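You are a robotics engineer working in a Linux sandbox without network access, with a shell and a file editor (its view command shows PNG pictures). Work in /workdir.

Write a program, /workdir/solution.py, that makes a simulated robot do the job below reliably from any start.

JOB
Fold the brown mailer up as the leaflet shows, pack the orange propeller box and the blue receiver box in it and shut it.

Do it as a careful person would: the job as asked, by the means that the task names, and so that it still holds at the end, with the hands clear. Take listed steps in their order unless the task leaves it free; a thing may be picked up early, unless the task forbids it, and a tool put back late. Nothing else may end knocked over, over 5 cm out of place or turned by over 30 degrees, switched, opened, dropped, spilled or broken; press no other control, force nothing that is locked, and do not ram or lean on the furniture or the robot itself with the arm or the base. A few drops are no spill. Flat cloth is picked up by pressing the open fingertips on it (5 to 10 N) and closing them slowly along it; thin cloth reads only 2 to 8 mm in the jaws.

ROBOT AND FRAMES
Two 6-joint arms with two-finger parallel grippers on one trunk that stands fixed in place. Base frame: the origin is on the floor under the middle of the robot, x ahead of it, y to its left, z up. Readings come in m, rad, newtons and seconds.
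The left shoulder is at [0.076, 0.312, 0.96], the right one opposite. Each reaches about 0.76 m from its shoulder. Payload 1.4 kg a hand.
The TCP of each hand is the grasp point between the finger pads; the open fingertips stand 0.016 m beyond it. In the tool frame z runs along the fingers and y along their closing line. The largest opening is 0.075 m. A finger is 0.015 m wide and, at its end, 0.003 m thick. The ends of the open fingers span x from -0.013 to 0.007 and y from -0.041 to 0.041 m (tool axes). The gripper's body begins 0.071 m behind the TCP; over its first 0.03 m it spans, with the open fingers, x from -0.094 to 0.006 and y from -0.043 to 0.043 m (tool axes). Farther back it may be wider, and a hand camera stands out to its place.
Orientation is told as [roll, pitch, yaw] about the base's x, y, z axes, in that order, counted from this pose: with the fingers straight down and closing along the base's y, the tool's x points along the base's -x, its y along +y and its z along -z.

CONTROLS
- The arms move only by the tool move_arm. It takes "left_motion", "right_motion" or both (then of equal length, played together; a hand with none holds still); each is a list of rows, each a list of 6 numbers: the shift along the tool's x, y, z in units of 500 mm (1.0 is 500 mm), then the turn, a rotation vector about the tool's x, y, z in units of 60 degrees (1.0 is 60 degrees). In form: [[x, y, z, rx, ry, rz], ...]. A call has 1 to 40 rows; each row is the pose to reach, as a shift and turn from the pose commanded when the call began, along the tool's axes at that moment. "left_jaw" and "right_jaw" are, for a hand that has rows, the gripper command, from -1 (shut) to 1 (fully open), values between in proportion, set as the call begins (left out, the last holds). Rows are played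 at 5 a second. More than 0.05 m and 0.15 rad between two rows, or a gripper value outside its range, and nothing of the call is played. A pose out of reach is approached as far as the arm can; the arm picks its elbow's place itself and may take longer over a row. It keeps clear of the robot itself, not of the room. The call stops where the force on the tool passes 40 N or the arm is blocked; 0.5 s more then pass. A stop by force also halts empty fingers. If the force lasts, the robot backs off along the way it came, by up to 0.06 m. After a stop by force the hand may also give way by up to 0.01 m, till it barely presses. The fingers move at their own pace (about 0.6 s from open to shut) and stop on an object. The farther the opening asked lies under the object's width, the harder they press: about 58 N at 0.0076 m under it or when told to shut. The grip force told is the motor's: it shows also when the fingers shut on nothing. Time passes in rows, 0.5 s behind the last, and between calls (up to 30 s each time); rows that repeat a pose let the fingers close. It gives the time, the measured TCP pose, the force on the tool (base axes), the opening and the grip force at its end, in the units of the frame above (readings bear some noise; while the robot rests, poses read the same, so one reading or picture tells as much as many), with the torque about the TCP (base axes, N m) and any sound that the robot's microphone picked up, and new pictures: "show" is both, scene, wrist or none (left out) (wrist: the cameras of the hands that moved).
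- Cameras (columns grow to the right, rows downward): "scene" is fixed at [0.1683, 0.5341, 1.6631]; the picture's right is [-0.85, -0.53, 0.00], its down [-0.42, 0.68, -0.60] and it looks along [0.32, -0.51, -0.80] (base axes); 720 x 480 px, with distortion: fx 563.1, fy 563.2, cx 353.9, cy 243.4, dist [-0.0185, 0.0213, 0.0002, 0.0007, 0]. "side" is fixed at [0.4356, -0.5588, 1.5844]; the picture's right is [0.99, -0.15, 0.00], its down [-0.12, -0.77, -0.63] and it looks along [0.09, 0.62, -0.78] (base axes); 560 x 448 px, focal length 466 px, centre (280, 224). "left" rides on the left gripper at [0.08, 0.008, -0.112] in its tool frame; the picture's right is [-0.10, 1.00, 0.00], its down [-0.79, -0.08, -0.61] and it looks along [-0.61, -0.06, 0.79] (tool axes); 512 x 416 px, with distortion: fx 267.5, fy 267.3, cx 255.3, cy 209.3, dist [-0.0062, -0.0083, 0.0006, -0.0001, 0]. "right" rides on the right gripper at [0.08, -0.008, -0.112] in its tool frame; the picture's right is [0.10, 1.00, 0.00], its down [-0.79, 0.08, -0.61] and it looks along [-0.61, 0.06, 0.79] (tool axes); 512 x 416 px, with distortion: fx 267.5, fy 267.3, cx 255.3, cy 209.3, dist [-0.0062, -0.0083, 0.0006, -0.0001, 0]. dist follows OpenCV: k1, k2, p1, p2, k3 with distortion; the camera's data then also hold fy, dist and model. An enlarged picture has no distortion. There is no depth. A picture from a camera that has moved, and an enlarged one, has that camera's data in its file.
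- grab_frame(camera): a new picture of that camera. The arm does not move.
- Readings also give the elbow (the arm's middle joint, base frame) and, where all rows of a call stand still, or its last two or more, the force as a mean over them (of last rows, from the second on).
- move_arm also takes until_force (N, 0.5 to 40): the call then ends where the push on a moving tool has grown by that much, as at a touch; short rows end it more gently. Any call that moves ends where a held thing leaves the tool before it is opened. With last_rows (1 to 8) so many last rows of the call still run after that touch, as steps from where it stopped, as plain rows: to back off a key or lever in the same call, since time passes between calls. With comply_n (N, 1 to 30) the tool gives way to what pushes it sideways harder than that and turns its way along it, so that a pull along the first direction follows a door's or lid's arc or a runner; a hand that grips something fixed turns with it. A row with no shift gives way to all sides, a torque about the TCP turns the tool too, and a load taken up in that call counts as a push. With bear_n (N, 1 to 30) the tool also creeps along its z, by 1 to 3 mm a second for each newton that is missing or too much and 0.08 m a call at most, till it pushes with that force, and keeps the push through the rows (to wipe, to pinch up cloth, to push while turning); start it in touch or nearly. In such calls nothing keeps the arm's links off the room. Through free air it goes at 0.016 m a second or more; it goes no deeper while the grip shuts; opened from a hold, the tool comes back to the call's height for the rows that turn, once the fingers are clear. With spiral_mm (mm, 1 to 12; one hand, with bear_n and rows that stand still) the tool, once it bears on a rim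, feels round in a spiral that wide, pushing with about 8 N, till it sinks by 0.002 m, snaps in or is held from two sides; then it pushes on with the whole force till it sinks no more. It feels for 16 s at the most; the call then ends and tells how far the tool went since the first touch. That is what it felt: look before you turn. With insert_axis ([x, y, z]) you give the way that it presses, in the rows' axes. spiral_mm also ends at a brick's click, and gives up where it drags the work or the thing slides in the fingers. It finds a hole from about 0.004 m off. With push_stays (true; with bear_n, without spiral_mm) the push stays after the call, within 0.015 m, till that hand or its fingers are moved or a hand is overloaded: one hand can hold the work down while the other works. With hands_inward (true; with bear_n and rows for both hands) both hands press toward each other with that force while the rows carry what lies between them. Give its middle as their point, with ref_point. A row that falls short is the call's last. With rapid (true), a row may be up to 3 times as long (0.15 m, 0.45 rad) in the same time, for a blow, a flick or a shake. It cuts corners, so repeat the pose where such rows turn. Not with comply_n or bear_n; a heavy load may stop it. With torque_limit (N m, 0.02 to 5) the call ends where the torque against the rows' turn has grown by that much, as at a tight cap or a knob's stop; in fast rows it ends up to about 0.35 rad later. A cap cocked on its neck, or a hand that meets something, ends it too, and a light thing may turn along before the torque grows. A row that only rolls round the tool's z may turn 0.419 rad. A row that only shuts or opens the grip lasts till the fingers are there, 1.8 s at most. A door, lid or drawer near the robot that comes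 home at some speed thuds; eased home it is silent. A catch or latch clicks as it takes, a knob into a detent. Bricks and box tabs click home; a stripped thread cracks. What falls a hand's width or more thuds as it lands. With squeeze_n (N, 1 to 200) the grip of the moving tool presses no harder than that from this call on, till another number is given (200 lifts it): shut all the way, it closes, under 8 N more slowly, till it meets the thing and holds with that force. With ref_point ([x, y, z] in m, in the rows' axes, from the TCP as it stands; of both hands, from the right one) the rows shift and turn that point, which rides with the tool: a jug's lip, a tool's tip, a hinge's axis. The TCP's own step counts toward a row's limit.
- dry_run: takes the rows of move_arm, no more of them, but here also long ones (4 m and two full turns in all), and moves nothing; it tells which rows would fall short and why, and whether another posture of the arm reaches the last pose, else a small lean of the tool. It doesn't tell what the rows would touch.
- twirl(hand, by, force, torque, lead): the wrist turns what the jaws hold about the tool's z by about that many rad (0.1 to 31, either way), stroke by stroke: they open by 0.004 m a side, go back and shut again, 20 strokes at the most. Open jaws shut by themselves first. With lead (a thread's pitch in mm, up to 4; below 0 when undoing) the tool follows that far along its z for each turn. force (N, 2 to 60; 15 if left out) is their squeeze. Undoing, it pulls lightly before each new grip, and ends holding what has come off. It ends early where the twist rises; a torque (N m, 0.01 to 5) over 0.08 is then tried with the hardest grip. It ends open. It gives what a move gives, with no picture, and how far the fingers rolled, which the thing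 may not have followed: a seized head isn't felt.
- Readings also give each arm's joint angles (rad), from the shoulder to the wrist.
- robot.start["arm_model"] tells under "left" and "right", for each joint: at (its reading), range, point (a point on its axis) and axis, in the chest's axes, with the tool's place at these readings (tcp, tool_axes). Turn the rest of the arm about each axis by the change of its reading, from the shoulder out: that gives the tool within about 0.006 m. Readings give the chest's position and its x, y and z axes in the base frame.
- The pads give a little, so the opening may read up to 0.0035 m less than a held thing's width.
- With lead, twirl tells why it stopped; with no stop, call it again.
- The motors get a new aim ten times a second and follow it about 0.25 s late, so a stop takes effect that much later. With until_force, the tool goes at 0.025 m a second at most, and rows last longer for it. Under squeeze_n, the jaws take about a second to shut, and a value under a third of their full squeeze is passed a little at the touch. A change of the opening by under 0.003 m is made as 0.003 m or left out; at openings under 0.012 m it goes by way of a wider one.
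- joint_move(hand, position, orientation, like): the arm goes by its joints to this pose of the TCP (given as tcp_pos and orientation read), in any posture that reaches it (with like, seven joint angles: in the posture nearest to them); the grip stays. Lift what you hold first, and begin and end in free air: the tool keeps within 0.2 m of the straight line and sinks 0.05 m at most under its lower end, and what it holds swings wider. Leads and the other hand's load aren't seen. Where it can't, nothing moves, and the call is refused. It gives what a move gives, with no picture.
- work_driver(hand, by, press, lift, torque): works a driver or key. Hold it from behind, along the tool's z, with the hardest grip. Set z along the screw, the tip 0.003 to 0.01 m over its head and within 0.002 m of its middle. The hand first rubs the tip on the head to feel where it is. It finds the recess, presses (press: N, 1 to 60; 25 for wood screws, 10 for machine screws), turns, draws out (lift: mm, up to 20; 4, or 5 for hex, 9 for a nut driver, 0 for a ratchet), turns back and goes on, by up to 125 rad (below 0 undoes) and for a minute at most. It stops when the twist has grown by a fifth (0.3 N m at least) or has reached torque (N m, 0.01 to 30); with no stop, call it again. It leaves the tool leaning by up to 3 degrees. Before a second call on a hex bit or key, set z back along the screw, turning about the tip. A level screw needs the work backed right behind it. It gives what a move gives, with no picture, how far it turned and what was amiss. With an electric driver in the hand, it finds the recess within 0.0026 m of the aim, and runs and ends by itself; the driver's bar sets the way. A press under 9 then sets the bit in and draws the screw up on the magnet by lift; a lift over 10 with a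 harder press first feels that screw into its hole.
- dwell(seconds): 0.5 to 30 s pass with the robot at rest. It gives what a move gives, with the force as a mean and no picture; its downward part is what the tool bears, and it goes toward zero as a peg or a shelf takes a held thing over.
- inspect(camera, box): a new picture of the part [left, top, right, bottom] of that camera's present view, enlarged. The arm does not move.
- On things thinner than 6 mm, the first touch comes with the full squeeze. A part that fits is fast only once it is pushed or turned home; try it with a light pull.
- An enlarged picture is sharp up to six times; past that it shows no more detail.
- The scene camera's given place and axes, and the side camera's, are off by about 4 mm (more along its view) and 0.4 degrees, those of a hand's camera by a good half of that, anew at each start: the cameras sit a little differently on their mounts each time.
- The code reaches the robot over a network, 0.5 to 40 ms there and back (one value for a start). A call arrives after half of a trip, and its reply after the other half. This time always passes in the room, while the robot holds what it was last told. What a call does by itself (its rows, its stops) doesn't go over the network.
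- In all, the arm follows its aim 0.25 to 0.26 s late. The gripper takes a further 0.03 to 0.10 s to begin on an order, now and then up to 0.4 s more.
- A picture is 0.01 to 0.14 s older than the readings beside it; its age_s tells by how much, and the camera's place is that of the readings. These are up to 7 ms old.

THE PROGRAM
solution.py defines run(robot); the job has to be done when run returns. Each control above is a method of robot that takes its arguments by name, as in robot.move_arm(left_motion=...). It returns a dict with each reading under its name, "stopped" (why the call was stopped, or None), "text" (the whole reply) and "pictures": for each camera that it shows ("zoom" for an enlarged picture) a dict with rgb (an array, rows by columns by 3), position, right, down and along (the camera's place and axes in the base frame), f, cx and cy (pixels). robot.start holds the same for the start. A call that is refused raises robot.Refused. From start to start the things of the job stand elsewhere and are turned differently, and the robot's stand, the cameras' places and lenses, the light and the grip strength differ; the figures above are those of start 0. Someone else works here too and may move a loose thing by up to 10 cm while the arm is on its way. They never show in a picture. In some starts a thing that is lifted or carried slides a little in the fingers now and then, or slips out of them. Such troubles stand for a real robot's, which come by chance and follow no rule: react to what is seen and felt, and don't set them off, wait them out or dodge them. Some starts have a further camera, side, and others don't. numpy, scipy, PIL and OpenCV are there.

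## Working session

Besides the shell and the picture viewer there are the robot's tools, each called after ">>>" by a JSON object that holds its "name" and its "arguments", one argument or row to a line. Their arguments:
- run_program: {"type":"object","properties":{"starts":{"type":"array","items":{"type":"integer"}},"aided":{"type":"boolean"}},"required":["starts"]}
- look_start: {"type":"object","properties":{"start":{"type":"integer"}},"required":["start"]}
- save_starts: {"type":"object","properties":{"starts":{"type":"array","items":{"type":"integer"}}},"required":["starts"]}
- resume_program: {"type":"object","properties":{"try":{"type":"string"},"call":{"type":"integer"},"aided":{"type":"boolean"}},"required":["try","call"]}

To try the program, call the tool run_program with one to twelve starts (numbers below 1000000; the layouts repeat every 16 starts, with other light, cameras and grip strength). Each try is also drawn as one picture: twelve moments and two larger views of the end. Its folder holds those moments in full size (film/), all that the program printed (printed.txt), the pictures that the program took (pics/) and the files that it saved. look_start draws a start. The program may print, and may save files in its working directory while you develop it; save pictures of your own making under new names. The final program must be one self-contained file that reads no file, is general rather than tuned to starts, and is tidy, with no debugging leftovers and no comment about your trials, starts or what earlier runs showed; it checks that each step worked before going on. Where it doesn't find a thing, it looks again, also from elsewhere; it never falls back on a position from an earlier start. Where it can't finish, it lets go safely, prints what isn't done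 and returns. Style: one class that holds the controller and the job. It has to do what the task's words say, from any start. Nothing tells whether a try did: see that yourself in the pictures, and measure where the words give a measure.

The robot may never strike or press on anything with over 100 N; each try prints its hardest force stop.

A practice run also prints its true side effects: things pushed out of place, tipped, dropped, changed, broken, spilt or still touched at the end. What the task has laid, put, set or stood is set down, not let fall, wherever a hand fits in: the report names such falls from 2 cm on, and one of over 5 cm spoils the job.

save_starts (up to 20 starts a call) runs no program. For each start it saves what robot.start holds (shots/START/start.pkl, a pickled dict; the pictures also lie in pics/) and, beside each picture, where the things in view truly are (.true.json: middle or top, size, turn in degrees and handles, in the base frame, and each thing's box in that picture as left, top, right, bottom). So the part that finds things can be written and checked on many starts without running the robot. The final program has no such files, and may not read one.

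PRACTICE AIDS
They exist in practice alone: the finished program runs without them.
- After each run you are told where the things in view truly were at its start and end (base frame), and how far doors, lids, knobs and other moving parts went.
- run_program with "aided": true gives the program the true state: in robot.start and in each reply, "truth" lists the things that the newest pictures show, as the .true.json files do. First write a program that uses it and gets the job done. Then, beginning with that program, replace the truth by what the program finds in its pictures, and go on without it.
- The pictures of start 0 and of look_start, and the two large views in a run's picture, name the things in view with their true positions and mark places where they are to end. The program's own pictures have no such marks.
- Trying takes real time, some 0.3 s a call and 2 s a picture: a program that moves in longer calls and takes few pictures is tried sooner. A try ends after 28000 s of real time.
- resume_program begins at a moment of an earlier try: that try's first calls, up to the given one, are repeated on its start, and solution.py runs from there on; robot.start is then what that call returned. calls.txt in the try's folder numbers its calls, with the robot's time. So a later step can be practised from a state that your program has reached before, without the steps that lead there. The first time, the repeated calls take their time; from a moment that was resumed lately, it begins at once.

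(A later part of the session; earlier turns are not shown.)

```bash
cd /workdir; cat src/f_steps.py
```

```text
    # ---------------------------------------------------------------- sliding the mailer

    def slide(self, tracks):
        """Press the shut fingertips on a thing at the first point of each hand's track and draw it along the rest."""
        poses = {}
        for hand, track in tracks.items():
            way = track[-1] - track[-2]
            lag = way / np.linalg.norm(way) * min(14, 4 + np.linalg.norm(track[-1] - track[0]) / 2)
            track = np.vstack([track, track[-1] + np.outer([0.5, 1, 1, 1], lag)]) + [0, 0, 1.5]
            choices = [[hand_pose(point, SIDE[hand] * camera, lean) for point in track]
                       for lean in (0, 8, 16, 28, 40) for camera in (120, 90, 150, 65)]
            poses[hand] = max(choices, key=lambda choice: min(0.1, self.reachable(hand, choice[::3])))
        self.travel({hand: shift(z=4) @ poses[hand][0] for hand in poses}, dict.fromkeys(poses, 0))
        self.play({hand: poses[hand][:1] * 4 + poses[hand] for hand in poses}, bear_n=4)
        self.glide({hand: [shift(z=60) @ self.aim[hand]] for hand in poses})
        for hand in poses:
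            self.resync(hand)

    def places_toward(self, goal, pivot, share, count):
        """Poses of the mailer on a share of the way to the goal, turning about the pivot."""
        way = apply(goal, pivot) - apply(self.mailer, pivot)
        swing = wrap(heading(goal[:, 0]) - heading(self.mailer[:, 0]))
        return [shift(*way * min(1, 2 * k if share < 1 else k)) @ self.mailer @ shift(*pivot) @ turn('z', swing * k)
                @ inv(shift(*pivot)) for k in np.linspace(0, share, count)]

    def off_place(self, goal):
        off = inv(goal) @ self.mailer
        return np.hypot(*off[:2, 3]) > 15 or abs(heading(off[:, 0])) > 6

    def slide_blank(self, goal):
        """Draw and turn the flat blank with both hands to a pose in which both arms can work on it."""
        card = np.zeros((420, 440), np.uint8)
        for *_, outline in PANELS.values():
            cv2.fillPoly(card, [np.round(outline[:, :2] + [220, 130]).astype(np.int32)], 1)
        rows, columns = np.nonzero(cv2.distanceTransform(card, cv2.DIST_L2, 3)[::10, ::10] > 18)
        spots = np.c_[columns * 10 - 220, rows * 10 - 130, np.full(len(rows), CARD)]

        def usable(share):
            tracks = np.stack([apply(place, spots) for place in self.places_toward(goal, [0, 48, 0], share, 26)], 1)
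            return {hand: tracks[(tracks[..., 0].min(1) > max(270, self.mat[0] + 5)) &
                                 (np.hypot(tracks[..., 0] - 60, tracks[..., 1] - 300 * side).max(1) < 505)]
                    for hand, side in SIDE.items()}

        for _ in range(9):
            if not self.off_place(goal):
                return
            swing = abs(wrap(heading(goal[:, 0]) - heading(self.mailer[:, 0])))
            for share in np.array([1, 0.6]) / np.ceil(swing / 60 + 0.01):
                tracks = usable(share)
                apart = tracks['left'][:, None, ::5] - tracks['right'][None, :, ::5]
                score = np.minimum(apart[..., 1].min(2), 270) - 0.05 * np.abs(apart[..., 0]).max(2)
                if score.size and score.max() > 222:
                    left, right = np.unravel_index(score.argmax(), score.shape)
                    self.slide({'left': tracks['left'][left], 'right': tracks['right'][right]})
                    break
            else:
                way = apply(goal, [0, 48, 0]) - apply(self.mailer, [0, 48, 0])
                starts = apply(self.mailer, spots)
                starts = starts[np.minimum(starts[:, 0], starts[:, 0] + way[0]) > max(270, self.mat[0] + 5)]
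                far = {hand: np.hypot(starts[:, 0] - 60, starts[:, 1] - 300 * side) for hand, side in SIDE.items()}
                hand = min(far, key=lambda hand: far[hand].min())
                start = starts[(np.maximum(far[hand], 470) + 0.1 * np.linalg.norm(starts - self.mailer[:3, 3], axis=1)).argmin()]
                self.park(OTHER[hand])
                self.slide({hand: start + np.outer(np.linspace(0, 1, 26), way)})
            self.look()
        raise Unfinished('the blank would not slide into place')

    def park(self, *hands):
        away = {hand: self.parked(hand) for hand in hands if np.abs(self.aim[hand] - self.parked(hand)).max() > 1}
        if away:
            self.travel(away)

    # ---------------------------------------------------------------- folding

    def crease(self, panel):
        """Frame on the table under a panel's crease in the flat blank, x pointing away from the middle."""
        return self.mailer @ turn('z', PANELS[panel][2]) @ shift(PANELS[panel][1])

    def across(self, crease, pad, out, lean, reach):
        """A hand that closes across a crease, its camera toward the robot and its fingers swung outward by `out`. The
        point `pad` lies on the closing line at the fingertips, `reach` outward of the middle."""
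        side = -np.sign(crease[0, 1])
        middle = np.array(pad) - reach * np.array([cos(out), 0, sin(out)])
        return crease @ hand_pose(middle, 90 * side, lean, -side * out)

    def hand_at(self, panel):
        """The hand on whose side a panel lies."""
        return 'left' if self.crease(panel)[1, 0] > 0 else 'right'

    def loosen(self, panel, along, length, lean):
        """Raise a flat flap a little: one fingertip bears inside the crease while the other takes the flap's edge and
        swings it up."""
        hand, crease, width = self.hand_at(panel), self.crease(panel), 75
        self.travel({hand: self.across(crease, [length + 5.5, along, 8], -1.2, lean, width / 2)}, {hand: width})
        if not self.press([hand], 15):
            return
        self.move(hand, jaw=0, rest=7, squeeze_n=10)
        self.press([hand], 25)
        width, depth = self.opening(hand), self.aim[hand][2, 3] + 1.5
        inner = (inv(crease) @ self.tip(hand))[0, 3] - width / 2
        for out in np.arange(3, 37, 3):
            if self.opening(hand) < length - 4:
                break
            self.move(hand, self.across(crease, [inner, along, depth], out, lean, -width / 2), pace=6, rest=0,
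                      squeeze_n=10)
            depth -= np.clip((26 - self.push(hand)) / 6, -1, 1.5)
        self.move(hand, shift(z=2) @ self.tip(hand), jaw=75, rest=4, squeeze_n=200)
        self.rise(hand, 40, rest=0)

    def hold(self, hand, pose, force=14):
        self.travel({hand: shift(z=7) @ pose}, {hand: 0})
        if not self.press([hand], force):
            raise Unfinished('found nothing to bear on')

    def ramp(self, crease, angle, radius, along, out, beyond, width, lean=12):
        """The outer finger's pad on a flap's edge that stands at an angle, the fingertip `beyond` it."""
        edge = [radius * cos(angle), along, CARD + radius * sin(angle)]
        return self.across(crease, edge, out, lean, width / 2) @ shift(z=beyond)

    def fold_front(self):
        hand, crease = self.hand_at('front'), self.crease('front')
        self.hold(OTHER[hand], self.across(crease, [-87, 0, CARD], 32, 12, 0))

        def pose(angle, radius):
            return self.ramp(crease, angle, radius, -22, np.interp(angle, [16, 50, 140], [-24, -28, -26]),
                             np.interp(angle, [10, 50, 90, 140], [8, 10, 10, 6]), 24)

        self.travel({hand: pose(8, 70)}, {hand: 24})
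        self.move(hand, pose(10, 57), *[pose(angle, 53) for angle in range(18, 143, 4)], pace=8)
        self.say('front on','lr',['front','left front ear'],())
        self.robot.dwell(seconds=12)
        self.move(hand, *[pose(angle, 55) for angle in range(134, 65, -6)], pace=8, rest=0)
        self.rise(hand, 45)
        self.say('front off','lr',['front','left front ear'],())
        self.rise(OTHER[hand], 30)

    def fold_back(self):
        hand, crease = self.hand_at('back'), self.crease('back')
        holder = self.across(crease, [-37, 0, CARD], 31, 12, 0)
        self.hold(OTHER[hand], holder)

        def under(angle, radius):
            return self.ramp(crease, angle, radius, 0, np.interp(angle, [3, 20, 45, 70], [-24, -28, -22, -4]),
                             np.interp(angle, [3, 15, 50], [8, 12, 20]), 40)

        def holding(angle, grip, back=0):
            hinge = np.array([57 * cos(angle), 0, 57 * sin(angle) + CARD / 2])
            return self.across(crease, hinge + grip * np.array([sin(back), 0, cos(back)]), -back, 12, 0)

        def leading(angle):
            lead, sink = np.interp(angle, [0, 60, 100, 138], [0, 11, 14, 3]), np.interp(angle, [85, 100], [0, 3])
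            return shift(*-lead * crease[:3, 0]) @ holding(angle, grip - sink, np.interp(angle, [50, 90, 104, 130], [0, 14, 14, 0]))

        self.travel({hand: under(2.6, 221)}, {hand: 40})
        angles = [*range(3, 21, 2), *range(22, 71, 4)]
        self.move(hand, *[under(angle, np.interp(angle, [3, 10, 70], [208, 206, 204])) for angle in angles],
                  self.across(crease, [70, 0, 96], -2, 12, 20), pace=10)
        self.move(hand, holding(0, 88), jaw=0, rest=5)
        self.press([hand], 6)
        grip = self.tip(hand)[2, 3] - CARD / 2
        self.move(hand, *map(leading, range(0, 97, 4)), pace=6)
        away = self.across(crease, [-84, 0, 80], 31, 12, 0)
        self.move(OTHER[hand], away, shift(*crease[:3, 0] * -100) @ away)
        self.move(hand, *map(leading, range(100, 163, 4)), pace=6)
        self.say('back on','l',['back','lid','left back ear'],())
        self.robot.dwell(seconds=12)
        self.move(hand, *[holding(angle, grip, (148 - angle) / 3) for angle in range(148, 91, -4)], pace=6)
        self.move(hand, jaw=45, rest=3)
        self.move(hand, self.aim[hand] @ shift(z=-95))
        self.say('back off','',['back','lid','left back ear'],())

    def steer(self, goal):
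        """Take the front wall between the fingers and draw the mailer to a pose."""
        grips = [(hand, hand_pose([30 * side, -51 - 45 * cos(self.fold['front']), 34], 90 - 90 * side, lean))
                 for hand in SIDE for side in (1, -1) for lean in (0, 15, 30)]
        for _ in range(5):
            if not self.off_place(goal):
                return
            for share in (1, 0.6, 0.3):
                places = self.places_toward(goal, [0, 0, 0], share, 25)
                slacks = [self.reachable(hand, [shift(z=z) @ place @ grip for place in places[::6] for z in (0, 60)])
                          for hand, grip in grips]
                if max(slacks) > 0.05:
                    break
            hand, grip = grips[np.argmax(slacks)]
            self.park(OTHER[hand])
            self.travel({hand: shift(z=50) @ self.mailer @ grip}, {hand: 44})
            self.move(hand, self.mailer @ grip, pace=10)
            self.move(hand, jaw=0, rest=5)
            self.move(hand, *[shift(z=2.5) @ place @ grip for place in places], places[-1] @ grip, pace=8, rest=2)
            self.move(hand, jaw=30, rest=4)
            self.rise(hand, 60)
            self.mailer = places[-1]
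            self.look()
        raise Unfinished('the mailer would not turn into place')

    def beside(self, hand, point, lean, out, reach=0.0):
        """A hand at its own end of the mailer, closing along X, with the camera toward the robot and the wrist tilted
        outward. The point's X counts outward; it lies on the closing line, `reach` inward of the fingertips' middle."""
        x, y, z = point
        side = SIDE[hand]
        return self.at([-side * (x + reach * cos(out)), y, z - reach * sin(out)], -90, lean, side * out)

    def stand_by(self, *hands):
        self.travel({hand: self.beside(hand, [175, 0, 135], 15, 20) for hand in hands})

    def hold_floor(self, hand, y=0):
        self.stand_by(OTHER[hand])
        self.hold(hand, self.beside(hand, [14, y, CARD], 24, 22), 22)

    def fold_ear(self, hand, wall, last):
        """Sweep an ear inward with the shut fingertips, low down so that its wall hardly gives."""
        ear = f'{hand} {wall} ear'

        def pose(angle, behind=6):
            frame = panel_frames({**self.fold, ear: angle, wall: min(87, self.fold[wall]) - np.interp(angle, [90, 150], [0, 6])})[ear]
            x, y, z = apply(frame, [-SIDE[hand] * 119, 66 if wall == 'back' else -66, -behind])
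            return self.beside(hand, [abs(x), y, z], np.interp(angle, [0, 70], [14, 31 if wall == 'back' else 23]), 47)

        first = self.fold[ear] - 3
        start = pose(first, 20)
        self.travel({hand: start @ shift(z=-40)}, {hand: 0})
        self.move(hand, start, *map(pose, np.linspace(first, last, 18)), pace=8, rest=2)
        self.robot.dwell(seconds=6)
        self.move(hand, *map(pose, np.linspace(last, 60, 10)), pose(60) @ shift(z=-50), pace=10)
        self.say('ear off','',[wall,ear],((-SIDE[hand]*80,0,30),110))

    def raise_side(self, hand):
        """Scoop the side flap up, then pinch it and break its upper crease, so that this crease leads in the roll."""
        crease = self.crease(hand + ' outer')

        def under(angle, radius, beyond):
            return self.ramp(crease, angle, radius, 0, np.interp(angle, [5, 40, 70], [-30, -34, -30]), beyond, 36, 20)

        def pinch(outer, slope, reach=0):
            top = [57 * cos(outer), -8 * crease[0, 1], CARD / 2 + 57 * sin(outer)]
            return self.across(crease, top, slope - 90, 20, reach) @ shift(z=3)

        P=[hand+' '+n for n in ('outer','top','inner','front ear','back ear')]+['front','back']; Z=((-SIDE[hand]*110,0,50),130)
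        self.travel({hand: under(4, 131, 8)}, {hand: 36})
        self.move(hand, under(4, 117, 8), under(7, 115, 15), pace=5)
        self.move(hand, *[under(angle, 116, 15) for angle in range(10, 71, 5)], pinch(62, 62, 16), pace=8)
        self.move(hand, pinch(62, 62), jaw=0, pace=4, rest=4, squeeze_n=20)
        self.move(hand, *[pinch(angle, angle) for angle in range(70, 95, 8)], pace=7, rest=4)
        self.say('up',hand[0],P,Z)
        self.move(hand, *[pinch(94 - 62 * k, 94 + 10 * k) for k in np.linspace(0, 1, 9)], pace=7, rest=2)
        self.say('bent',hand[0],P[:3],Z)
        self.move(hand, pinch(42, 86), jaw=40, pace=10, squeeze_n=200)
        self.move(hand, self.aim[hand] @ shift(z=-80))
        self.say('raised',hand[0],P,Z)

    def square_wall(self, hand, wall):
        """Take an ear between the fingers and draw its wall upright."""
        ear, sign = f'{hand} {wall} ear', 1 if wall == 'back' else -1

        def pose(angle):
            frame = panel_frames({**self.fold, wall: angle, ear: 88})[ear]
            x, y, z = apply(frame, [-SIDE[hand] * 113, sign * 78, 0])
            return self.beside(hand, [abs(x), y, z], 21 + sign * (angle - 80) / 2, 0)

        first = self.fold[wall]
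        self.travel({hand: pose(first) @ shift(z=-45)}, {hand: 34})
        self.move(hand, pose(first), pace=10)
        self.move(hand, jaw=0, rest=5, squeeze_n=8)
        self.move(hand, *[shift(*self.mailer[:3, 1] * -sign * k * 9) @ pose(first + k * (94 - first)) for k in np.linspace(0, 1, 5)], pace=4, rest=3)
        P=[hand+' '+n for n in ('front ear','back ear')]+['front','back']
        self.move(hand, self.tip(hand), jaw=30, rest=3, squeeze_n=200)
        self.move(hand, self.aim[hand] @ shift(z=-45))
        self.say('levelled','',P,((-SIDE[hand]*80,0,50),110))

    def roll_side(self, hand):
        """Push the side flap up and over the ears with one finger, close the other on it, and draw its tab down."""
        def on_inner(outer, rolled, radius, out, width, behind=2.0):
            slope, top = outer + rolled, outer + min(90, 0.8 * rolled)
            x = 86 + 57 * cos(outer) + 4.7 * cos(top) + radius * cos(slope) + behind * sin(slope)
            z = CARD / 2 + 57 * sin(outer) + 4.7 * sin(top) + radius * sin(slope) - behind * cos(slope)
            return self.beside(hand, [x, 0, z], 21, out, width / 2)

        P=[hand+' '+n for n in ('outer','top','inner','front ear','back ear')]+['front','back']; Z=((-SIDE[hand]*80,0,50),110)
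        outer, rolled = self.fold[hand + ' outer'], self.fold[hand + ' top'] + self.fold[hand + ' inner']
        start = on_inner(outer, rolled, 38, 30, 60, 24)
        self.travel({hand: start @ shift(z=-30)}, {hand: 60})
        self.move(hand, start, on_inner(outer + 10, rolled + 3, 38, 30, 60, 8), on_inner(72, rolled + 5, 37, 28, 60, 4),
                  on_inner(86, max(50, rolled + 10), 36, 26, 60), on_inner(92, max(65, rolled + 15), 35, 24, 60),
                  on_inner(92, 80, 34, 22, 60), pace=7)
        for rolled, out, width in ((84, 21, 45), (104, 17, 41), (122, 13, 35), (138, 9, 28), (152, 5, 20)):
            self.move(hand, on_inner(91, rolled, 33, out, width), jaw=width, pace=6, rest=0)
        self.move(hand, self.beside(hand, [79, 0, 13], 21, 0), pace=6, rest=0)
        self.move(hand, self.beside(hand, [83, 0, 17], 21, 0), jaw=0, rest=6, squeeze_n=40)
        self.say('shut',hand[0],P,Z)
        clicks, height = self.clicks, self.tip(hand)[2, 3]
        self.move(hand, jaw=0, rest=2, squeeze_n=14)
        for sink in (7, 11, 15, 18):
            if self.clicks == clicks:
                self.move(hand, self.beside(hand, [83, 0, height - sink], 21, 0), pace=3)
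                self.say('z%d'%sink,hand[0],P[:3],Z)
        self.move(hand, shift(z=2) @ self.tip(hand), jaw=30, rest=3, squeeze_n=200)
        self.rise(hand, 70)
        self.say('off',hand[0],P,Z)
        return self.clicks > clicks
```

```bash
cd /workdir; cat src/g_pack.py src/h_shut.py; cat dev.py mk.py
```

```text
    # ---------------------------------------------------------------- the two boxes

    def choose_carry(self, name, goals, cameras, leans):
        """The hand, its grip in the box's frame, and the box's poses at both ends, for the easiest carry to one of the goals."""
        obstacles, choices = self.obstacles([]), []
        for hand in SIDE:
            for camera in cameras:
                for rank, lean in enumerate(leans):
                    grip = hand_pose([0, 0, 4], camera, lean)
                    for start in (self.box[name], self.box[name] @ turn('z', 180)):
                        for goal in goals:
                            slack = self.reachable(hand, [start @ grip, shift(z=45) @ start @ grip, goal @ grip, shift(z=70) @ goal @ grip])
                            if slack > 0.03 and self.gap(hand, shift(z=25) @ start @ grip, 75, obstacles) > -5:
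                                choices.append((min(slack, 0.15) - 0.02 * rank + 1e-4 * SIDE[hand] * start[1, 3], hand, grip, start, goal))
        return max(choices, key=lambda choice: choice[0])[1:] if choices else None

    def carry(self, name, hand, grip, start, goal):
        """Pick a box up and set it down at the goal. Tells whether it stayed in the fingers."""
        width = abs(grip[:2, 1]) @ BOXES[name][:2]
        self.park(OTHER[hand])
        self.travel({hand: shift(z=32) @ start @ grip}, {hand: 75})
        self.move(hand, start @ grip, pace=10, rest=2)
        self.say('at box',hand[0])
        self.move(hand, jaw=0, rest=6, squeeze_n=30)
        stops = [shift(z=24) @ start, shift(z=24) @ goal]
        if np.hypot(*(inv(self.mailer) @ goal)[:2, 3]) < 50:
            stops[1:] = [shift(*self.mailer[:3, 0] * -SIDE[hand] * away + [0, 0, height]) @ goal
                         for away, height in ((175, 24), (155, 72), (0, 72))]
        stops = [stop @ grip for stop in stops]
        held = abs(self.opening(hand) - width + 1) < 4 and self.move(hand, stops[0], *self.swing(hand, *stops), pace=25, rest=3)
        self.say('over',hand[0],(),((0,0,50),130))
        held = held and self.move(hand, shift(z=-1) @ goal @ grip, pace=8, rest=2) and self.opening(hand) > width - 5
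        self.say('down',hand[0],(),((0,0,50),130))
        self.move(hand, shift(z=1) @ self.tip(hand), jaw=min(75, width + 8), rest=3, squeeze_n=200)
        self.rise(hand, 70 - self.aim[hand][2, 3] + 10)
        return held

    def push_back(self, hand):
        """Push the orange box against the back wall to make room in front of it."""
        def pose(y, z):
            return shift(*apply(self.mailer, [0, y, z]) - self.aim[hand][:3, 3]) @ self.aim[hand]

        self.move(hand, pose(-22, 60), jaw=0)
        self.move(hand, pose(-22, 8), pose(11, 8), pace=7, rest=2)
        self.say('pushed',hand[0],(),((0,0,50),130))
        self.move(hand, pose(-3, 10), pose(-3, 80))

    # ---------------------------------------------------------------- shutting

    def on_tuck(self, hand, lid, tuck, tilt, along=36):
        point = apply(panel_frames({**self.fold, 'lid': lid, 'tuck': tuck})['tuck'], [-SIDE[hand] * 18, 207.7 + along, 0])
        return self.at(point, 90 + 90 * SIDE[hand], 44, -SIDE[hand] * tilt)

    def hold_lid(self, hand):
        """Pinch the tuck flap, stand the lid upright and bear on it."""
        lid, tuck = self.fold['lid'], self.fold['tuck']
        tilt = max(15, lid + tuck)
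        start = self.on_tuck(hand, lid, tuck, tilt)
        self.travel({hand: shift(z=40) @ start}, {hand: 50})
        self.move(hand, start, pace=10)
        self.move(hand, jaw=0, rest=6, squeeze_n=50)
        steps = [(lid + k * (-4 - lid), tilt + k * max(0, 28 - tilt)) for k in np.linspace(0, 1, 7)]
        self.move(hand, *[shift(z=-2.5) @ self.on_tuck(hand, lid, tilt - lid, tilt) for lid, tilt in steps], pace=6)
        self.press([hand], 9, 12)
        self.say('borne',hand[0],['lid','tuck'],((0,60,110),130))

    def fold_wing(self, hand, last):
        wing = hand + ' wing'

        def pose(angle, behind=6):
            x, y, z = apply(panel_frames({**self.fold, wing: angle})[wing], [-SIDE[hand] * 116, 165, -behind])
            return self.beside(hand, [abs(x), y, z], np.interp(angle, [0, 70], [14, 28]), 47)

        first = self.fold[wing] - 3
        start = pose(first, 22)
        self.travel({hand: start @ shift(z=-40)}, {hand: 0})
        P=[wing,'lid','tuck']; Z=((0,60,110),130)
        self.move(hand, start, *map(pose, np.linspace(first, last, 18)), pace=8, rest=2)
        self.say('wing on','lr',P,Z)
        self.robot.dwell(seconds=8)
        self.move(hand, *map(pose, np.linspace(last, 60, 10)), pose(60) @ shift(z=-50), pace=10)
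        self.say('wing off','',P,Z)

    def free_lid(self, hand):
        self.move(hand, shift(z=1) @ self.tip(hand), jaw=50, rest=4, squeeze_n=200)
        self.move(hand, shift(z=15) @ self.aim[hand] @ shift(z=-40))

    def bend_tuck(self, hand):
        """Turn the pinched tuck flap down against the lid."""
        lid, tilt = self.fold['lid'], self.fold['lid'] + self.fold['tuck']
        steps = [(lid + k * (-25 - lid), tilt + k * (72 - tilt)) for k in np.linspace(0, 1, 12)]
        self.move(hand, *[shift(z=-4) @ self.on_tuck(hand, lid, tilt - lid, tilt) for lid, tilt in steps], pace=7)
        self.say('bent',hand[0],['lid','tuck'],((0,60,110),130))
        self.robot.dwell(seconds=5)
        self.move(hand, *[shift(z=-2) @ self.on_tuck(hand, -22, tilt + 22, tilt) for tilt in (66, 58, 50, 42)], pace=7)

    def shut_lid(self, hand):
        """Bow lid and tuck flap down under the front fingertip, with the other hand as a stop behind the mailer, lead the
        flap in behind the front wall, and press the lid home with the rear finger."""
        def pose(panel, along, lid, tuck, tilt, reach, clear=2.5):
            point = apply(panel_frames({**self.fold, 'lid': lid, 'tuck': tuck})[panel], [0, 207.7 + along, -clear])
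            return self.at(point + reach * np.array([0, cos(tilt), sin(tilt)]), 90 + 90 * SIDE[hand], 25, -SIDE[hand] * tilt)

        def stop(behind):
            return self.beside(OTHER[hand], [12, 57 + behind, 16], 0, 50)

        P=['lid','tuck']; Z=((0,20,90),130)
        lid, tuck = self.fold['lid'], self.fold['tuck']
        start = pose('tuck', 41, lid, tuck, 15, 26, 14)
        self.travel({hand: shift(z=20) @ start}, {hand: 52})
        bow = [pose('tuck', np.interp(k, [0, 0.4], [40, 35]), np.interp(k, [0, 0.6, 1], [lid, (2 * lid + 2) / 3, 2]), tuck + k * (98 - tuck), 15, 26)
               for k in np.linspace(0, 1, 10)]
        self.move(hand, start, *bow, pace=6)
        self.say('bow2',hand[0],P,Z)
        self.travel({OTHER[hand]: shift(z=15) @ stop(30)}, {OTHER[hand]: 0})
        self.move(OTHER[hand], stop(25), stop(0), pace=6, rest=2)
        self.say('stop','lr',P,Z)
        lead = np.zeros(3)
        for rise, radius, tilt in ((64, 97, 15), (52, 95, 17), (40, 93, 20), (30, 92, 20), (24, 92, 20), (23, 92, 20), (14, 92, 20), (5, 92, 20), (5, 92, 10)):
            pad = [0, 51 - radius * cos(rise) + 26 * cos(tilt), 59.5 + radius * sin(rise) + 26 * sin(tilt)]
            goal = self.at(pad, 90 + 90 * SIDE[hand], 25, -SIDE[hand] * tilt)
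            self.move(hand, shift(*lead) @ goal, pace=7)
            lead[:2] += 0.7 * (goal - self.tip(hand))[:2, 3]
            self.say(rise,hand[0],P,Z)
        self.move(hand, pose('lid', -48, 71, 0, 0, -31), jaw=62, pace=7)
        self.move(hand, pose('lid', -48, 76, 0, 0, -37), jaw=75, pace=6)
        self.say('open',hand[0],P,Z)
        self.move(hand, pose('lid', -48, 90, 0, 0, -37), pace=5)
        self.press([hand], 10, 8)
        self.say('pressed',hand[0],P,Z)
        self.move(OTHER[hand], stop(30), shift(z=50) @ stop(30))
        self.robot.dwell(seconds=8)
        self.rise(hand, 50)
        self.say('off',hand[0],P,Z)
# ---- development harness
import pickle, base64, zlib, time
from scipy.spatial import cKDTree
np.set_printoptions(precision=1,suppress=True,linewidth=200)
class Proxy:
    def __init__(s,r,n=0): s.dry=0; s._r=r; s.n=n; s.start=r.start; s.Refused=r.Refused; s.truth={}; s.note(r.start)
    def note(s,o):
        for t in o.get('truth',[]) if isinstance(o,dict) else []: s.truth[t['name']]=t
    def __getattr__(s,k):
        f=getattr(s._r,k)
        def g(**kw):
            if k=='move_arm' and getattr(s,'dry',0):
                t=s._r.dry_run(**{a:b for a,b in kw.items() if a.endswith('motion')})['text']; s.n+=1
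                if 'short' in t and 'no row' not in t.lower(): print('DRY',s.n,'gap',round(s.dry),t[:150])
            s.n+=1; o=f(**kw); s.note(o)
            if k=='move_arm':
                if o['stopped']: print('STOP',s.n,o['stopped'][:150])
                elif not o['text'].startswith('time_s'): print('NOTE',s.n,o['text'].split('time_s')[0][:250])
                for w in ('click','thud','crack','sound'):
                    if w in o['text']: i=o['text'].find(w); print('SOUND',s.n,o['text'][max(0,i-30):i+50].replace('\n',' ')); break
            return o
        return g
def tname(n):
    return 'brown mailer '+{'front':'front wall','back':'back wall','tuck':'tuck flap'}.get(n,n).replace('outer','outer wall').replace('inner','inner wall').replace(' top',' wall top').replace('wing','lid wing')
def _box(lo,hi,st):
    g=[np.linspace(a,b,max(2,int(np.ceil((b-a)/st))+1)) for a,b in zip(lo,hi)]
    P=np.stack(np.meshgrid(*g,indexing='ij'),-1).reshape(-1,3); return P[((P==lo)|(P==hi)).any(1)]
def _cyl(a,b,r,st):
    a,b=np.array(a,float),np.array(b,float); d=b-a; L=np.linalg.norm(d); d/=L
    u=np.cross(d,[.3,.5,.81]); u/=np.linalg.norm(u); v=np.cross(d,u); t=np.linspace(0,2*np.pi,int(2*np.pi*r/st)+1)[:-1]
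    ring=np.outer(np.cos(t),u)+np.outer(np.sin(t),v)
    return np.vstack([a+d*s+ring*r for s in np.linspace(0,L,int(L/st)+2)]+[a+ring[::2]*r/2,b+ring[::2]*r/2,[a,b]])
def _fing():
    P=[]
    for d in np.r_[0,3,7,np.arange(12,85,6)]:
        x0=np.interp(d,[0,16,40,58,68,72,90],[-8,-20,-40,-60,-90,-95,-95]); x1=np.interp(d,[0,30],[4.5,6]); t=np.interp(d,[0,30,75,90],[3,9.5,25,25])
        for x in np.linspace(x0,x1,int((x1-x0)/7)+2):
            tt=3+(t-3)*np.clip((x-x0)/(-20-x0+1e-9),.45,1) if x<-20 else t
            P+=[(x,0,-d),(x,tt,-d)]+([(x,tt/2,-d)] if tt>10 and x in(x0,x1) else [])
    return np.array(P)
_F=_fing()
_B={sg:np.vstack([_box([-94,-43,-101],[6,43,-87],10),_cyl([-48,0,-101],[-48,0,-206],30,11),_box([-104,-15,-128],[-80,15,-91],10),_box([-15,-6+8*sg,-135],[66,6+8*sg,-123],12),_box([66,-13+8*sg,-146],[97,13+8*sg,-115],10)]) for sg in(1,-1)}
def cloud(j,h,T,w,arm=True):
    P=apply(T,np.vstack([_F+[0,w/2,0],(_F+[0,w/2,0])*[1,-1,1],_B[SIDE[h]]]))
    if not arm: return P
    S,E,G,W,_=j.links(h,j.solve(h,T)[0]); y=S[:3,1]; A=lambda F,*p:apply(F,p)
    return np.vstack([P,_cyl(A(G,25,0,-74),A(G,90,0,-74),33,14),_cyl(A(G,35,0,-44),G[:3,3],30,16),_cyl(G[:3,3]-y*42,G[:3,3]+y*42,36,16),_cyl(G[:3,3],A(E,-60,0,0),36,20),_cyl(E[:3,3]-y*50,E[:3,3]+y*50,50,22)])
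def pframes(ang):
    T={}
    for n,(par,c,a,_) in PANELS.items():
        H=turn('z',a)@shift(c); T[n]=shift(z=.75) if par is None else T[par]@H@turn('y',-ang.get(n,0))@inv(H)
    return T
def polydist(P,poly):
    a=poly[:,:2]; b=np.roll(a,-1,0); d=b-a; v=P[:,None,:2]-a
    t=np.clip((v*d).sum(-1)/(d*d).sum(-1),0,1); e=np.linalg.norm(v-t[...,None]*d,axis=-1).min(1)
    cr=((a[:,1]>P[:,None,1])!=(b[:,1]>P[:,None,1]))&(v[...,0]<v[...,1]*d[:,0]/(d[:,1]+1e-12))
    return np.hypot(np.where(cr.sum(1)%2,0,e),P[:,2])
def shelfgap(P):
    e=np.stack([P[:,0]-172,P[:,2]-155],1); return (np.linalg.norm(np.maximum(e,0),axis=1)+np.minimum(e.max(1),0)).min()
def cardgap(j,P,ang,lim=12):
    T=pframes(ang); g={n:polydist(apply(inv(j.mailer@T[n]),P),PANELS[n][3]).min() for n in PANELS}
    return {n:round(float(v)) for n,v in g.items() if v<lim}
class Dev(MailerJob):
    AIDED=True; CHECK=True
    def play(s,paths,jaws=None,**o):
        if s.CHECK:
            n=max(map(len,paths.values())); w={h:(jaws or {}).get(h,s.opening(h)) for h in SIDE}; lo=dict(gap=999,shelf=999,slack=9)
            for i in sorted({*range(0,n,3),n-1}):
                T={h:paths[h][min(i,len(paths[h])-1)] if h in paths else s.aim[h] for h in SIDE}
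                P={h:cloud(s,h,T[h],w[h]) for h in SIDE}
                lo['gap']=min(lo['gap'],cKDTree(P['left']).query(P['right'][::2],distance_upper_bound=60)[0].min())
                for h in paths: lo['shelf']=min(lo['shelf'],shelfgap(P[h])); lo['slack']=min(lo['slack'],s.joints_for(h,T[h])[1])
            s.robot.dry=lo['gap']<45 and lo['gap']
            if lo['gap']<12 or lo['shelf']<3 or lo['slack']<.02: print('WARN',s.robot.n+1,list(paths),{k:round(float(v),2) for k,v in lo.items()})
        r=MailerJob.play(s,paths,jaws,**o)
        for h in paths:
            e=s.tip(h)[:3,3]-s.aim[h][:3,3]
            if np.linalg.norm(e)>20 and len(paths[h])>1 and paths[h][-1] is paths[h][-2]: print('FAR',s.robot.n,h,e,np.round(s.reply[h+'_force']))
        return r
    def usecal(s,st):
        for h in SIDE:
            c=CAL[st,h]; tool=shift(z=-16)@twist(np.r_[np.array(c['tp'])*1000,c['tr']])@shift(z=16)
            s.error[h]=np.r_[c['off'],c['sag'],untwist(tool),np.array(c['bp'])*1000,c['br']]; s.aim[h]=s.true_pose(h,s.command[h])
    def zoom(s,p=(0,0,30),half=150,cam=None):
        cam=cam or getattr(s,'CAM','scene'); pics=s.__dict__.setdefault('_pics',{})
        if cam not in pics: pics[cam]={k:v for k,v in s.robot.grab_frame(camera=cam)['pictures'][cam].items() if k!='rgb'}
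        c=pics[cam]; d=(apply(s.mailer,p)+[0,0,740])/1000-c['position']; z=d@c['along']; u,v=c['f']*(d@c['right'])/z+c['cx'],c['f']*(d@c['down'])/z+c['cy']; r=c['f']*half/1000/z
        W,H=(720,480) if cam=='scene' else (560,448)
        return s.robot.inspect(camera=cam,box=[int(max(0,u-r)),int(max(0,v-r)),int(min(W,u+r)),int(min(H,v+r))])
    def true_state(s):
        t=s.robot.truth; m=t['brown mailer']
        return shift(m['centre'][0]*1000,m['centre'][1]*1000)@turn('z',m['yaw']),{n:t[tname(n)]['now'] if tname(n) in t else 0. for n in PANELS}
    def true_boxes(s):
        for n,k in (('orange','orange propeller box'),('blue','blue receiver box')):
            t=s.robot.truth[k]; s.box[n]=shift(t['centre'][0]*1000,t['centre'][1]*1000,t['foot_top_z'][0]*1000-740)@turn('z',t['yaw'])
    def boxes(s):
        s.true_boxes(); M=s.true_state()[0]
        print({n:((inv(M)@b)[:3,3].round().tolist(),round(heading((inv(M)@b)[:,0]))) for n,b in s.box.items()})
    def cheat(s,*a,**k):
        s.zoom(*a,**k); s.mailer,s.fold=s.true_state()
    def say(s,tag,hands='',parts=(),pic=None):
        if pic is not None: s.zoom(*pic)
        out=[s.robot.n,tag]
        for h in SIDE:
            if h[0] in hands:
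                p=s.local_tip(h)[:3,3]; out+=[h[0],p,'e',p-(inv(s.mailer)@s.aim[h])[:3,3],'F',(s.mailer[:3,:3].T@s.reply[h+'_force']).round(),'w',round(s.opening(h),1)]
        if parts and 'brown mailer' in s.robot.truth:
            M,f=s.true_state(); D=inv(s.mailer)@M; out+=[[f[n] for n in parts],D[:2,3].round(),round(heading(D[:,0])),s.robot.truth['brown mailer']['tilt']]
        print(*out)
    def check(s,name):
        d={k:v for k,v in s.__dict__.items() if k not in('robot','reply','start')}; d['_n']=s.robot.n; d['_truth']=s.robot.truth
        pickle.dump(d,open(f'ck_{name}.pkl','wb')); print('CK',name,s.robot.n,'t',s.reply['time_s'])
def begin(robot,cls=None):
    j=(cls or Dev)(Proxy(robot))
    if CK:
        d=pickle.loads(zlib.decompress(base64.b64decode(CK))); j.robot.n=d.pop('_n'); j.robot.truth=d.pop('_truth'); j.__dict__.update(d)
    return j
Dev.look=lambda s,*a:s.cheat((0,0,50),230)
import sys,glob,base64,zlib,pickle,os
a=sys.argv[1:]
s=''.join(open(f).read() for f in sorted(glob.glob('src/*.py')) if a and not f.endswith('z_run.py') or not a)
if a:
    ck=''
    if len(a)>1:
        d=glob.glob(f'runs/{a[1]}*')[0]; b=open(f'{d}/ck_{a[2]}.pkl','rb').read(); ck=base64.b64encode(zlib.compress(b)).decode()
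        print('try',os.path.basename(d),'call',pickle.loads(b)['_n'])
    s+='\n'+open('calc.py').read()+f'CK={ck!r}\n'+open('dev.py').read()+open(a[0]).read()
open('solution.py','w').write(s); compile(s,'s','exec')
```

```bash
cd /workdir; cat x1.py x2.py x3.py; cat vt.py util.py sh.py off.py p.sh; cat fit.py cal3.py; ls runs | tail -70 | tr '\n' ' '
```

```text
def both(j): j.cheat((110,0,30)); j.cheat((-110,0,30))
def go(j):
    j.mailer,j.fold=j.true_state(); j.mat=(265,-85)
    j.park('left','right')
    j.slide_blank(shift(395,-70)); j.check('placed')
    j.park('left'); j.loosen('front',-25,57.2,15); j.park('right'); j.cheat()
    j.loosen('tuck',0,52.8,15); j.say('loose','',['front','tuck','lid','back'],((0,200,0),100)); j.cheat(); j.check('looseA')
    j.fold_front(); j.park('left'); j.cheat(); j.check('front')
    j.fold_back(); j.check('back')
    j.cheat(); j.steer(shift(410,-90)@turn('z',-90)); j.say('steered','',['front','back','lid']); j.check('B')
    for h in SIDE:
        j.stand_by(OTHER[h])
        j.loosen(h+' inner',15*SIDE[h],56.1,20); j.say('loose','',[h+' '+n for n in ('outer','top','inner')],((-SIDE[h]*150,0,0),100)); j.cheat()
    j.check('loose')
    for h in SIDE:
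        j.hold_floor(OTHER[h],-20); j.cheat((-SIDE[h]*80,0,30))
        j.fold_ear(h,'back',146); j.cheat((-SIDE[h]*80,0,30)); j.fold_ear(h,'front',146)
    j.check('ears')
    for h in ('right','left'):
        j.hold_floor(OTHER[h]); both(j); j.raise_side(h)
    j.check('raised')
    both(j); j.square_wall('left','front'); both(j); j.square_wall('left','back'); j.check('level')
    both(j); print(j.roll_side('left')); j.check('rolled')
    j.rise('right',40); j.hold_floor('left'); both(j); print(j.roll_side('right')); j.check('box')
def run(robot):
    j=begin(robot); j.usecal(2); go(j)
def dry(j,h,poses):
    origin=inv(j.command[h]@shift(z=-16))
    rows=[untwist(origin@j.links(h,j.joints_for(h,p)[0])[-1]@shift(z=-16))/np.repeat([500,np.pi/3],3) for p in poses]
    return j.robot.dry_run(**{h+'_motion':np.array(rows).tolist()})['text']
def run(robot):
    j=begin(robot); j.CHECK=False; j.mailer=shift(395,-20,40)
    j.park('left','right'); c=j.mailer@turn('z',90)
    first=True
    for name,(ro,lo,dz,dx,w) in dict(vert=(0,0,0,0,0),hold20=(20,0,125,0,0),hold35=(35,0,125,0,0),both26=(26,-26,0,0,0),both45=(45,-45,0,0,0),v30=(0,-30,35,0,24),v50=(0,-50,25,0,0),off=(20,0,125,70,0),both26o=(26,-26,0,0,75)).items():
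        R=j.across(c,[0,0,0],ro,12,0); L=lambda d:j.across(c,[d,-dx,dz],lo,12,0)
        j.travel({'left':L(200)},60,{'left':w}); j.travel({'right':R},60,{'right':0})
        ds=np.arange(195,-1,-5); t=dry(j,'left',[L(d) for d in ds])
        import re
        if first: print(t[:900]); first=False
        m=re.search(r'(\d+)',t.split('ow',1)[1]) if 'ow' in t else None
        PR=cKDTree(cloud(j,'right',R,0))
        print(name,t[:130].replace('\n',' '))
        if m:
            d=ds[min(39,int(m.group(1))-1)]; P=cloud(j,'left',L(d),w); q=PR.query(P)[0]; print('   d',d,'gap',round(q.min(),1),'at left-local',apply(inv(L(d)),P[q.argmin()]))
def look(j): j.cheat((0,60,110),130)
def go(j):
    j.shut_lid('right'); j.park('right','left'); j.robot.dwell(seconds=20); j.say('end','',['lid','tuck','front'],((0,0,50),130))
def run(robot): go(begin(robot))
exec(open('src/a_head.py').read()+open('src/b_card.py').read())
import pickle,glob,json,time
from util import loadpic,truth,sheet as csheet
np.set_printoptions(precision=1,suppress=True,linewidth=200)
def overlay(view,rgb,sheet,pose,fold,col=(255,0,0),s=2):
    im=cv2.resize(rgb,None,fx=s,fy=s) if rgb.shape[:2]==view.light.shape else rgb
    c,m,o,w=draw(view,sheet,pose,fold)
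    for i in np.nonzero(w>0)[0]: cv2.line(im,*[tuple(((c[k]+.5)*s*16-8).astype(int).tolist()) for k in (i,sheet.following[i])],col,1,cv2.LINE_AA,4)
    return im
import json,pickle,numpy as np,cv2,glob,os
from PIL import Image
def loadpic(path):
    d=json.load(open(path[:-4]+'.json'))
    d={k:(np.array(v) if isinstance(v,list) else v) for k,v in d.items()}
    d['rgb']=np.array(Image.open(path).convert('RGB'))
    return d
def project(p,P):
    d=np.asarray(P,float)-p['position']
    z=d@p['along']; x=d@p['right']/z; y=d@p['down']/z
    if 'dist' in p:
        k1,k2,p1,p2,k3=p['dist']; r2=x*x+y*y; s=1+k1*r2+k2*r2*r2+k3*r2**3
        x,y=x*s+2*p1*x*y+p2*(r2+2*x*x), y*s+p1*(r2+2*y*y)+2*p2*x*y
    return np.stack([p['f']*x+p['cx'],p.get('fy',p['f'])*y+p['cy']],-1)
def ortho(p,o,yaw,xr,yr,res,z=0.742):
    xs=np.arange(xr[0],xr[1],res); ys=np.arange(yr[1],yr[0],-res)
    X,Y=np.meshgrid(xs,ys); c,s=np.cos(yaw),np.sin(yaw)
    P=np.stack([o[0]+c*X-s*Y,o[1]+s*X+c*Y,np.full_like(X,z)],-1)
    uv=project(p,P).astype(np.float32)
    return cv2.remap(p['rgb'],uv[...,0],uv[...,1],cv2.INTER_CUBIC)
def truth(i):
    th={}
    for f in glob.glob(f'shots/{i}/pics/*.true.json'):
        for t in json.load(open(f))['things']: th[t['name']]=t
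    return th
def sheet(ims,cols,path,scale=1):
    ims=[Image.open(i).convert('RGB') if isinstance(i,str) else Image.fromarray(i) for i in ims]
    if scale!=1: ims=[i.resize((int(i.width*scale),int(i.height*scale)),Image.LANCZOS) for i in ims]
    w=max(i.width for i in ims); h=max(i.height for i in ims)
    W=Image.new('RGB',(w*cols,h*((len(ims)+cols-1)//cols)))
    for j,i in enumerate(ims): W.paste(i,(j%cols*w,j//cols*h))
    W.save(path)
import sys
from util import *
d=sorted(glob.glob('runs/*'))[-1] if sys.argv[1]=='-' else glob.glob(f'runs/{sys.argv[1]}*')[0]
fs=sorted(glob.glob(d+'/pics/*'+(sys.argv[5] if len(sys.argv)>5 else '')+'*.png')); sel=[fs[i] for i in eval(sys.argv[2])] if sys.argv[2][0]=='[' else eval('fs['+sys.argv[2]+']'); print([os.path.basename(f) for f in sel])
px=int(sys.argv[4]) if len(sys.argv)>4 else 400
ims=[Image.open(f).convert('RGB') for f in sel]; ims=[np.array(i.resize((px,int(px*i.height/i.width)),Image.LANCZOS)) for i in ims]
sheet(ims,int(sys.argv[3]),'v/a.png')
import glob,pickle,sys
exec(''.join(open(f).read() for f in sorted(glob.glob('/workdir/src/*.py')) if not f.endswith('z_run.py'))+'\n'+open('/workdir/calc.py').read()+"CK=''\n"+open('/workdir/dev.py').read())
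class Stub:
    Refused=Exception
    def __init__(s,i): s.start=pickle.load(open(f'/workdir/shots/{i}/start.pkl','rb'))
def draw(j,clouds,ang,c=(0,0,100),half=240,px=400):
    T=pframes(ang); out=[]
    for V in (np.array([[1,0,0],[0,1,0]]),np.array([[1,0,0],[0,0,1]]),np.array([[0,1,0],[0,0,1]])):
        im=np.full((px,px,3),255,np.uint8); f=lambda P:(((P-c)@V.T)*[1,-1]*px/2/half+px/2).astype(np.int32)
        for P,col in zip(clouds,((0,0,255),(255,0,0),(0,160,0))):
            for u in f(apply(inv(j.mailer),P)): cv2.circle(im,tuple(map(int,u)),0,col,-1)
        for n in PANELS: cv2.polylines(im,[f(apply(T[n],PANELS[n][3]))],True,(0,90,150),1,cv2.LINE_AA)
        out.append(im)
    return np.hstack(out)
def report(j,tag,ang,**hands):
    P={h:cloud(j,h,T,w) for h,(T,w) in hands.items()}
    print(tag,*[f"{h[0]}: slack {j.joints_for(h,hands[h][0])[1]:.2f} shelf {shelfgap(P[h]):.0f} z {P[h][len(_F)*2:,2].min():.0f} {cardgap(j,P[h],ang)}" for h in P],*(['gap',round(cKDTree(P['left']).query(P['right'])[0].min())] if len(P)>1 else []))
    return list(P.values())
class Off(Dev):
    """ideal robot, no physics"""
    def play(s,paths,jaws=None,**o):
        n=max(map(len,paths.values())); w={h:(jaws or {}).get(h,s.opening(h)) for h in SIDE}; lo=dict(gap=999,shelf=999,slack=9); s.robot.n+=1
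        for i in sorted({*range(0,n,2),n-1}):
            T={h:paths[h][min(i,len(paths[h])-1)] if h in paths else s.aim[h] for h in SIDE}
            P={h:cloud(s,h,T[h],w[h]) for h in SIDE}
            lo['gap']=min(lo['gap'],cKDTree(P['left']).query(P['right'][::2],distance_upper_bound=40)[0].min())
            for h in paths: lo['shelf']=min(lo['shelf'],shelfgap(P[h])); lo['slack']=min(lo['slack'],s.joints_for(h,T[h])[1])
        if lo['gap']<14 or lo['shelf']<6 or lo['slack']<.04:
            import traceback; print('WARN',[f'{f.name}:{f.lineno}' for f in traceback.extract_stack()[-5:-1]],list(paths),{k:round(float(v),2) for k,v in lo.items()})
        for h in paths: s.aim[h]=paths[h][-1]; s.reply[h+'_grip_width']=w[h]/1000
        return True
    def tip(s,h): return s.aim[h] if hasattr(s,'aim') else MailerJob.tip(s,h)
    def press(s,*a,**k): return True
    def say(s,*a,**k): pass
    def cheat(s,*a,**k): pass
    def resync(s,h): pass
    def check(s,n): pass
def offjob(run=None,ck=None,i=2):
    st=Stub(i); st.dwell=lambda **k:None; j=Off(Proxy(st)); j.reply=dict(j.reply)
    if run:
        d=pickle.load(open(glob.glob(f'/workdir/runs/{run}*/ck_{ck}.pkl')[0],'rb')); j.robot.n=d.pop('_n'); j.robot.truth=d.pop('_truth'); j.__dict__.update(d); j.mailer,j.fold=j.true_state()
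    return j
d=$(ls -d /workdir/runs/* | tail -1); n=$(wc -c < $d/printed.txt); echo $d; [ $n -gt 2900 ] && head -c $((n-2850)) $d/printed.txt | cut -c1-${1:-170}; true
from util import *
from scipy.spatial.transform import Rotation as Rot
from scipy.optimize import least_squares
from scipy.ndimage import map_coordinates
HALF=[(0,-97.8),(5.2,-99.2),(9.1,-103),(10.5,-108.2),(84,-108.2),(84,-107),(106,-106),(130.5,-91.5),(130.5,-57),(127,-53),(131,-52),(143.5,-52),(143.5,-49.3),(203.6,-46.3),(203.6,46.3),(143.5,49.3),(143.5,52),(131,52),(127,53),(130.5,57),(130.5,91.5),(106,106),(84,107),(84,110.5),(92,114),(100,120),(110,130),(120,142.5),(127,154),(127,187),(78,204.5),(78,208.5),(74,208.5),(74,238),(72.3,247),(67.5,254),(60.5,259),(52,260.5)]
OUT=np.array(HALF+[(-x,y) for x,y in HALF[::-1][:-1]],float)/1000
def samples(poly,step=0.005,minlen=0.008):
    P=[];T=[]
    for a,b in zip(poly,np.roll(poly,-1,0)):
        L=np.linalg.norm(b-a)
        if L<minlen: continue
        n=max(1,int(L/step))
        for k in range(n): P.append(a+(b-a)*(0.15+0.7*(k+.5)/n if L<0.03 else (0.003+(L-0.006)*(k+.5)/n)/L)); T.append((b-a)/L)
    return np.array(P),np.array(T)
def warm(rgb):
    f=rgb.astype(np.float32); return (f[...,0]-f[...,2])/(f.sum(-1)+30)
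def moved(p,x):
    R=Rot.from_rotvec(x[3:]).as_matrix(); q=dict(p)
    q['position']=p['position']+x[:3]
    for k in('right','down','along'): q[k]=R@p[k]
    return q
def edges(p,P,T,rng,W,Lin):
    uv=project(p,P); t=project(p,P+T*1e-3)-uv; t/=np.linalg.norm(t,axis=1)[:,None]
    n=np.c_[-t[:,1],t[:,0]]  # outward
    s=np.arange(-rng-3,rng+3.1,0.5)
    Q=uv[:,None]+n[:,None]*s[None,:,None]
    w=map_coordinates(W,[Q[...,1],Q[...,0]],order=1,cval=np.nan)
    l=map_coordinates(Lin,[Q[...,1],Q[...,0]],order=1,cval=np.nan)
    g=np.nan_to_num(l[:,:-2]-l[:,2:])[:,5:-5]
    ok=(w[:,:-12]>0.07)&(w[:,12:]<-0.03)
    g=np.where(ok,g,0); k=g.argmax(1); good=g.max(1)>4
    d=np.zeros(len(P))
    for i in np.where(good)[0]:
        a=max(0,k[i]-3); gg=np.maximum(g[i,a:k[i]+4],0); d[i]=(gg*s[6:-6][a:k[i]+4]).sum()/gg.sum()
    return uv+n*d[:,None],n,good
def fitcam(p,o,yaw,rngs=(25,12,6,3)):
    P2,T2=samples(OUT); c,s=np.cos(yaw),np.sin(yaw); R=np.array([[c,-s],[s,c]])
    P=np.c_[P2@R.T+o[:2],np.full(len(P2),0.7415)]; T=np.c_[T2@R.T,np.zeros(len(P2))]
    W=warm(p['rgb']); Lin=p['rgb'][...,0].astype(np.float32); x=np.zeros(6)
    for r in rngs:
        E,n,g=edges(moved(p,x),P,T,r,W,Lin)
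        f=lambda x:np.r_[((project(moved(p,x),P[g])-E[g])*n[g]).sum(1),x[:3]/0.02,x[3:]/0.1]
        x=least_squares(f,x,loss='soft_l1' if r>6 else 'cauchy',f_scale=max(.5,r/6),x_scale=0.01).x
    res=f(x)[:-6]
    return x,g,res,P2
if __name__=='__main__':
    np.set_printoptions(precision=1,suppress=True,linewidth=200)
    log=pickle.load(open('runs/003_start2/log.pkl','rb'))
    for f,l in zip(sorted(glob.glob('runs/003_start2/pics/*left.png'))[1:],log):
        p=loadpic(f); x,g,res,_=fitcam(p,np.array([0.392,-0.06]),np.radians(-84))
        tcp=np.array(l['left_tcp_pos']); d=p['position']+x[:3]+Rot.from_rotvec(x[3:]).apply(tcp-p['position'])-tcp
        print(f[-12:],x[:3]*1000,np.degrees(x[3:]),g.sum(),round(np.median(abs(res)),2),'tcp err',d*1000)
    for c in ('scene','side'):
        p=loadpic(f'runs/003_start2/pics/000_{c}.png'); x,g,res,_=fitcam(p,np.array([0.392,-0.06]),np.radians(-84));print(c,x[:3]*1000,np.degrees(x[3:]),g.sum(),round(np.median(abs(res)),2))
exec(open('cal2.py').read().split('for use in')[0])
use=['off','tp','tr','bp','br','sag']; res={}
for st,(am,m,log) in D.items():
    for h in('left','right'):
        A=Arm(am[h]); L=[l for l in log if l['h']==h and l['ok']]
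        for l in L: l['g']=grav(A,joints(l,h)); l['qm']=0; l['dir']=0
        def un(v):
            x={k:np.zeros(n) for k,(n,s) in SZ.items()}; i=0
            for k in use: x[k]=v[i:i+SZ[k][0]]*SZ[k][1]; i+=SZ[k][0]
            return x
        def f(v):
            x=un(v); r=[]
            for l in L:
                a,R=model(A,l,x,use); r.append(np.r_[(a-l['true'][0])/0.001,Rot.from_matrix(R@l['true'][1].T).as_rotvec()/0.004])
            return np.r_[np.ravel(r),v]
        n=sum(SZ[k][0] for k in use); v=least_squares(f,np.zeros(n),loss='cauchy').x
        res[st,h]={k:un(v)[k].round(6).tolist() for k in use}
open('calc.py','w').write('CAL='+repr(res)+'\n')
002_start0 003_start2 004_start10 004_start15 004_start2 005_start15 006_start2 007_start2 008_start2 009_start2 010_start2 011_start2 012_start2 013_start2 014_start2 015_start2 016_start2 017_start2 018_start2 019_start2 020_start2 021_start2 022_start2 023_start2 024_start2 025_start2 026_start2 027_start2 028_start2 029_start2 030_start2 031_start2 032_start2 033_start2 034_start2 035_start2 036_start2 037_start2 038_start2 039_start2 040_start2 041_start2 042_start2 043_start2 044_start2 045_start2 046_start2 047_start2 048_start2 049_start2 050_start2 051_start2 052_start2 053_start2 054_start2 055_start2 056_start2 057_start2 058_start2 059_start2 060_start2 061_start2 062_start2 063_start2 064_start2 
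```

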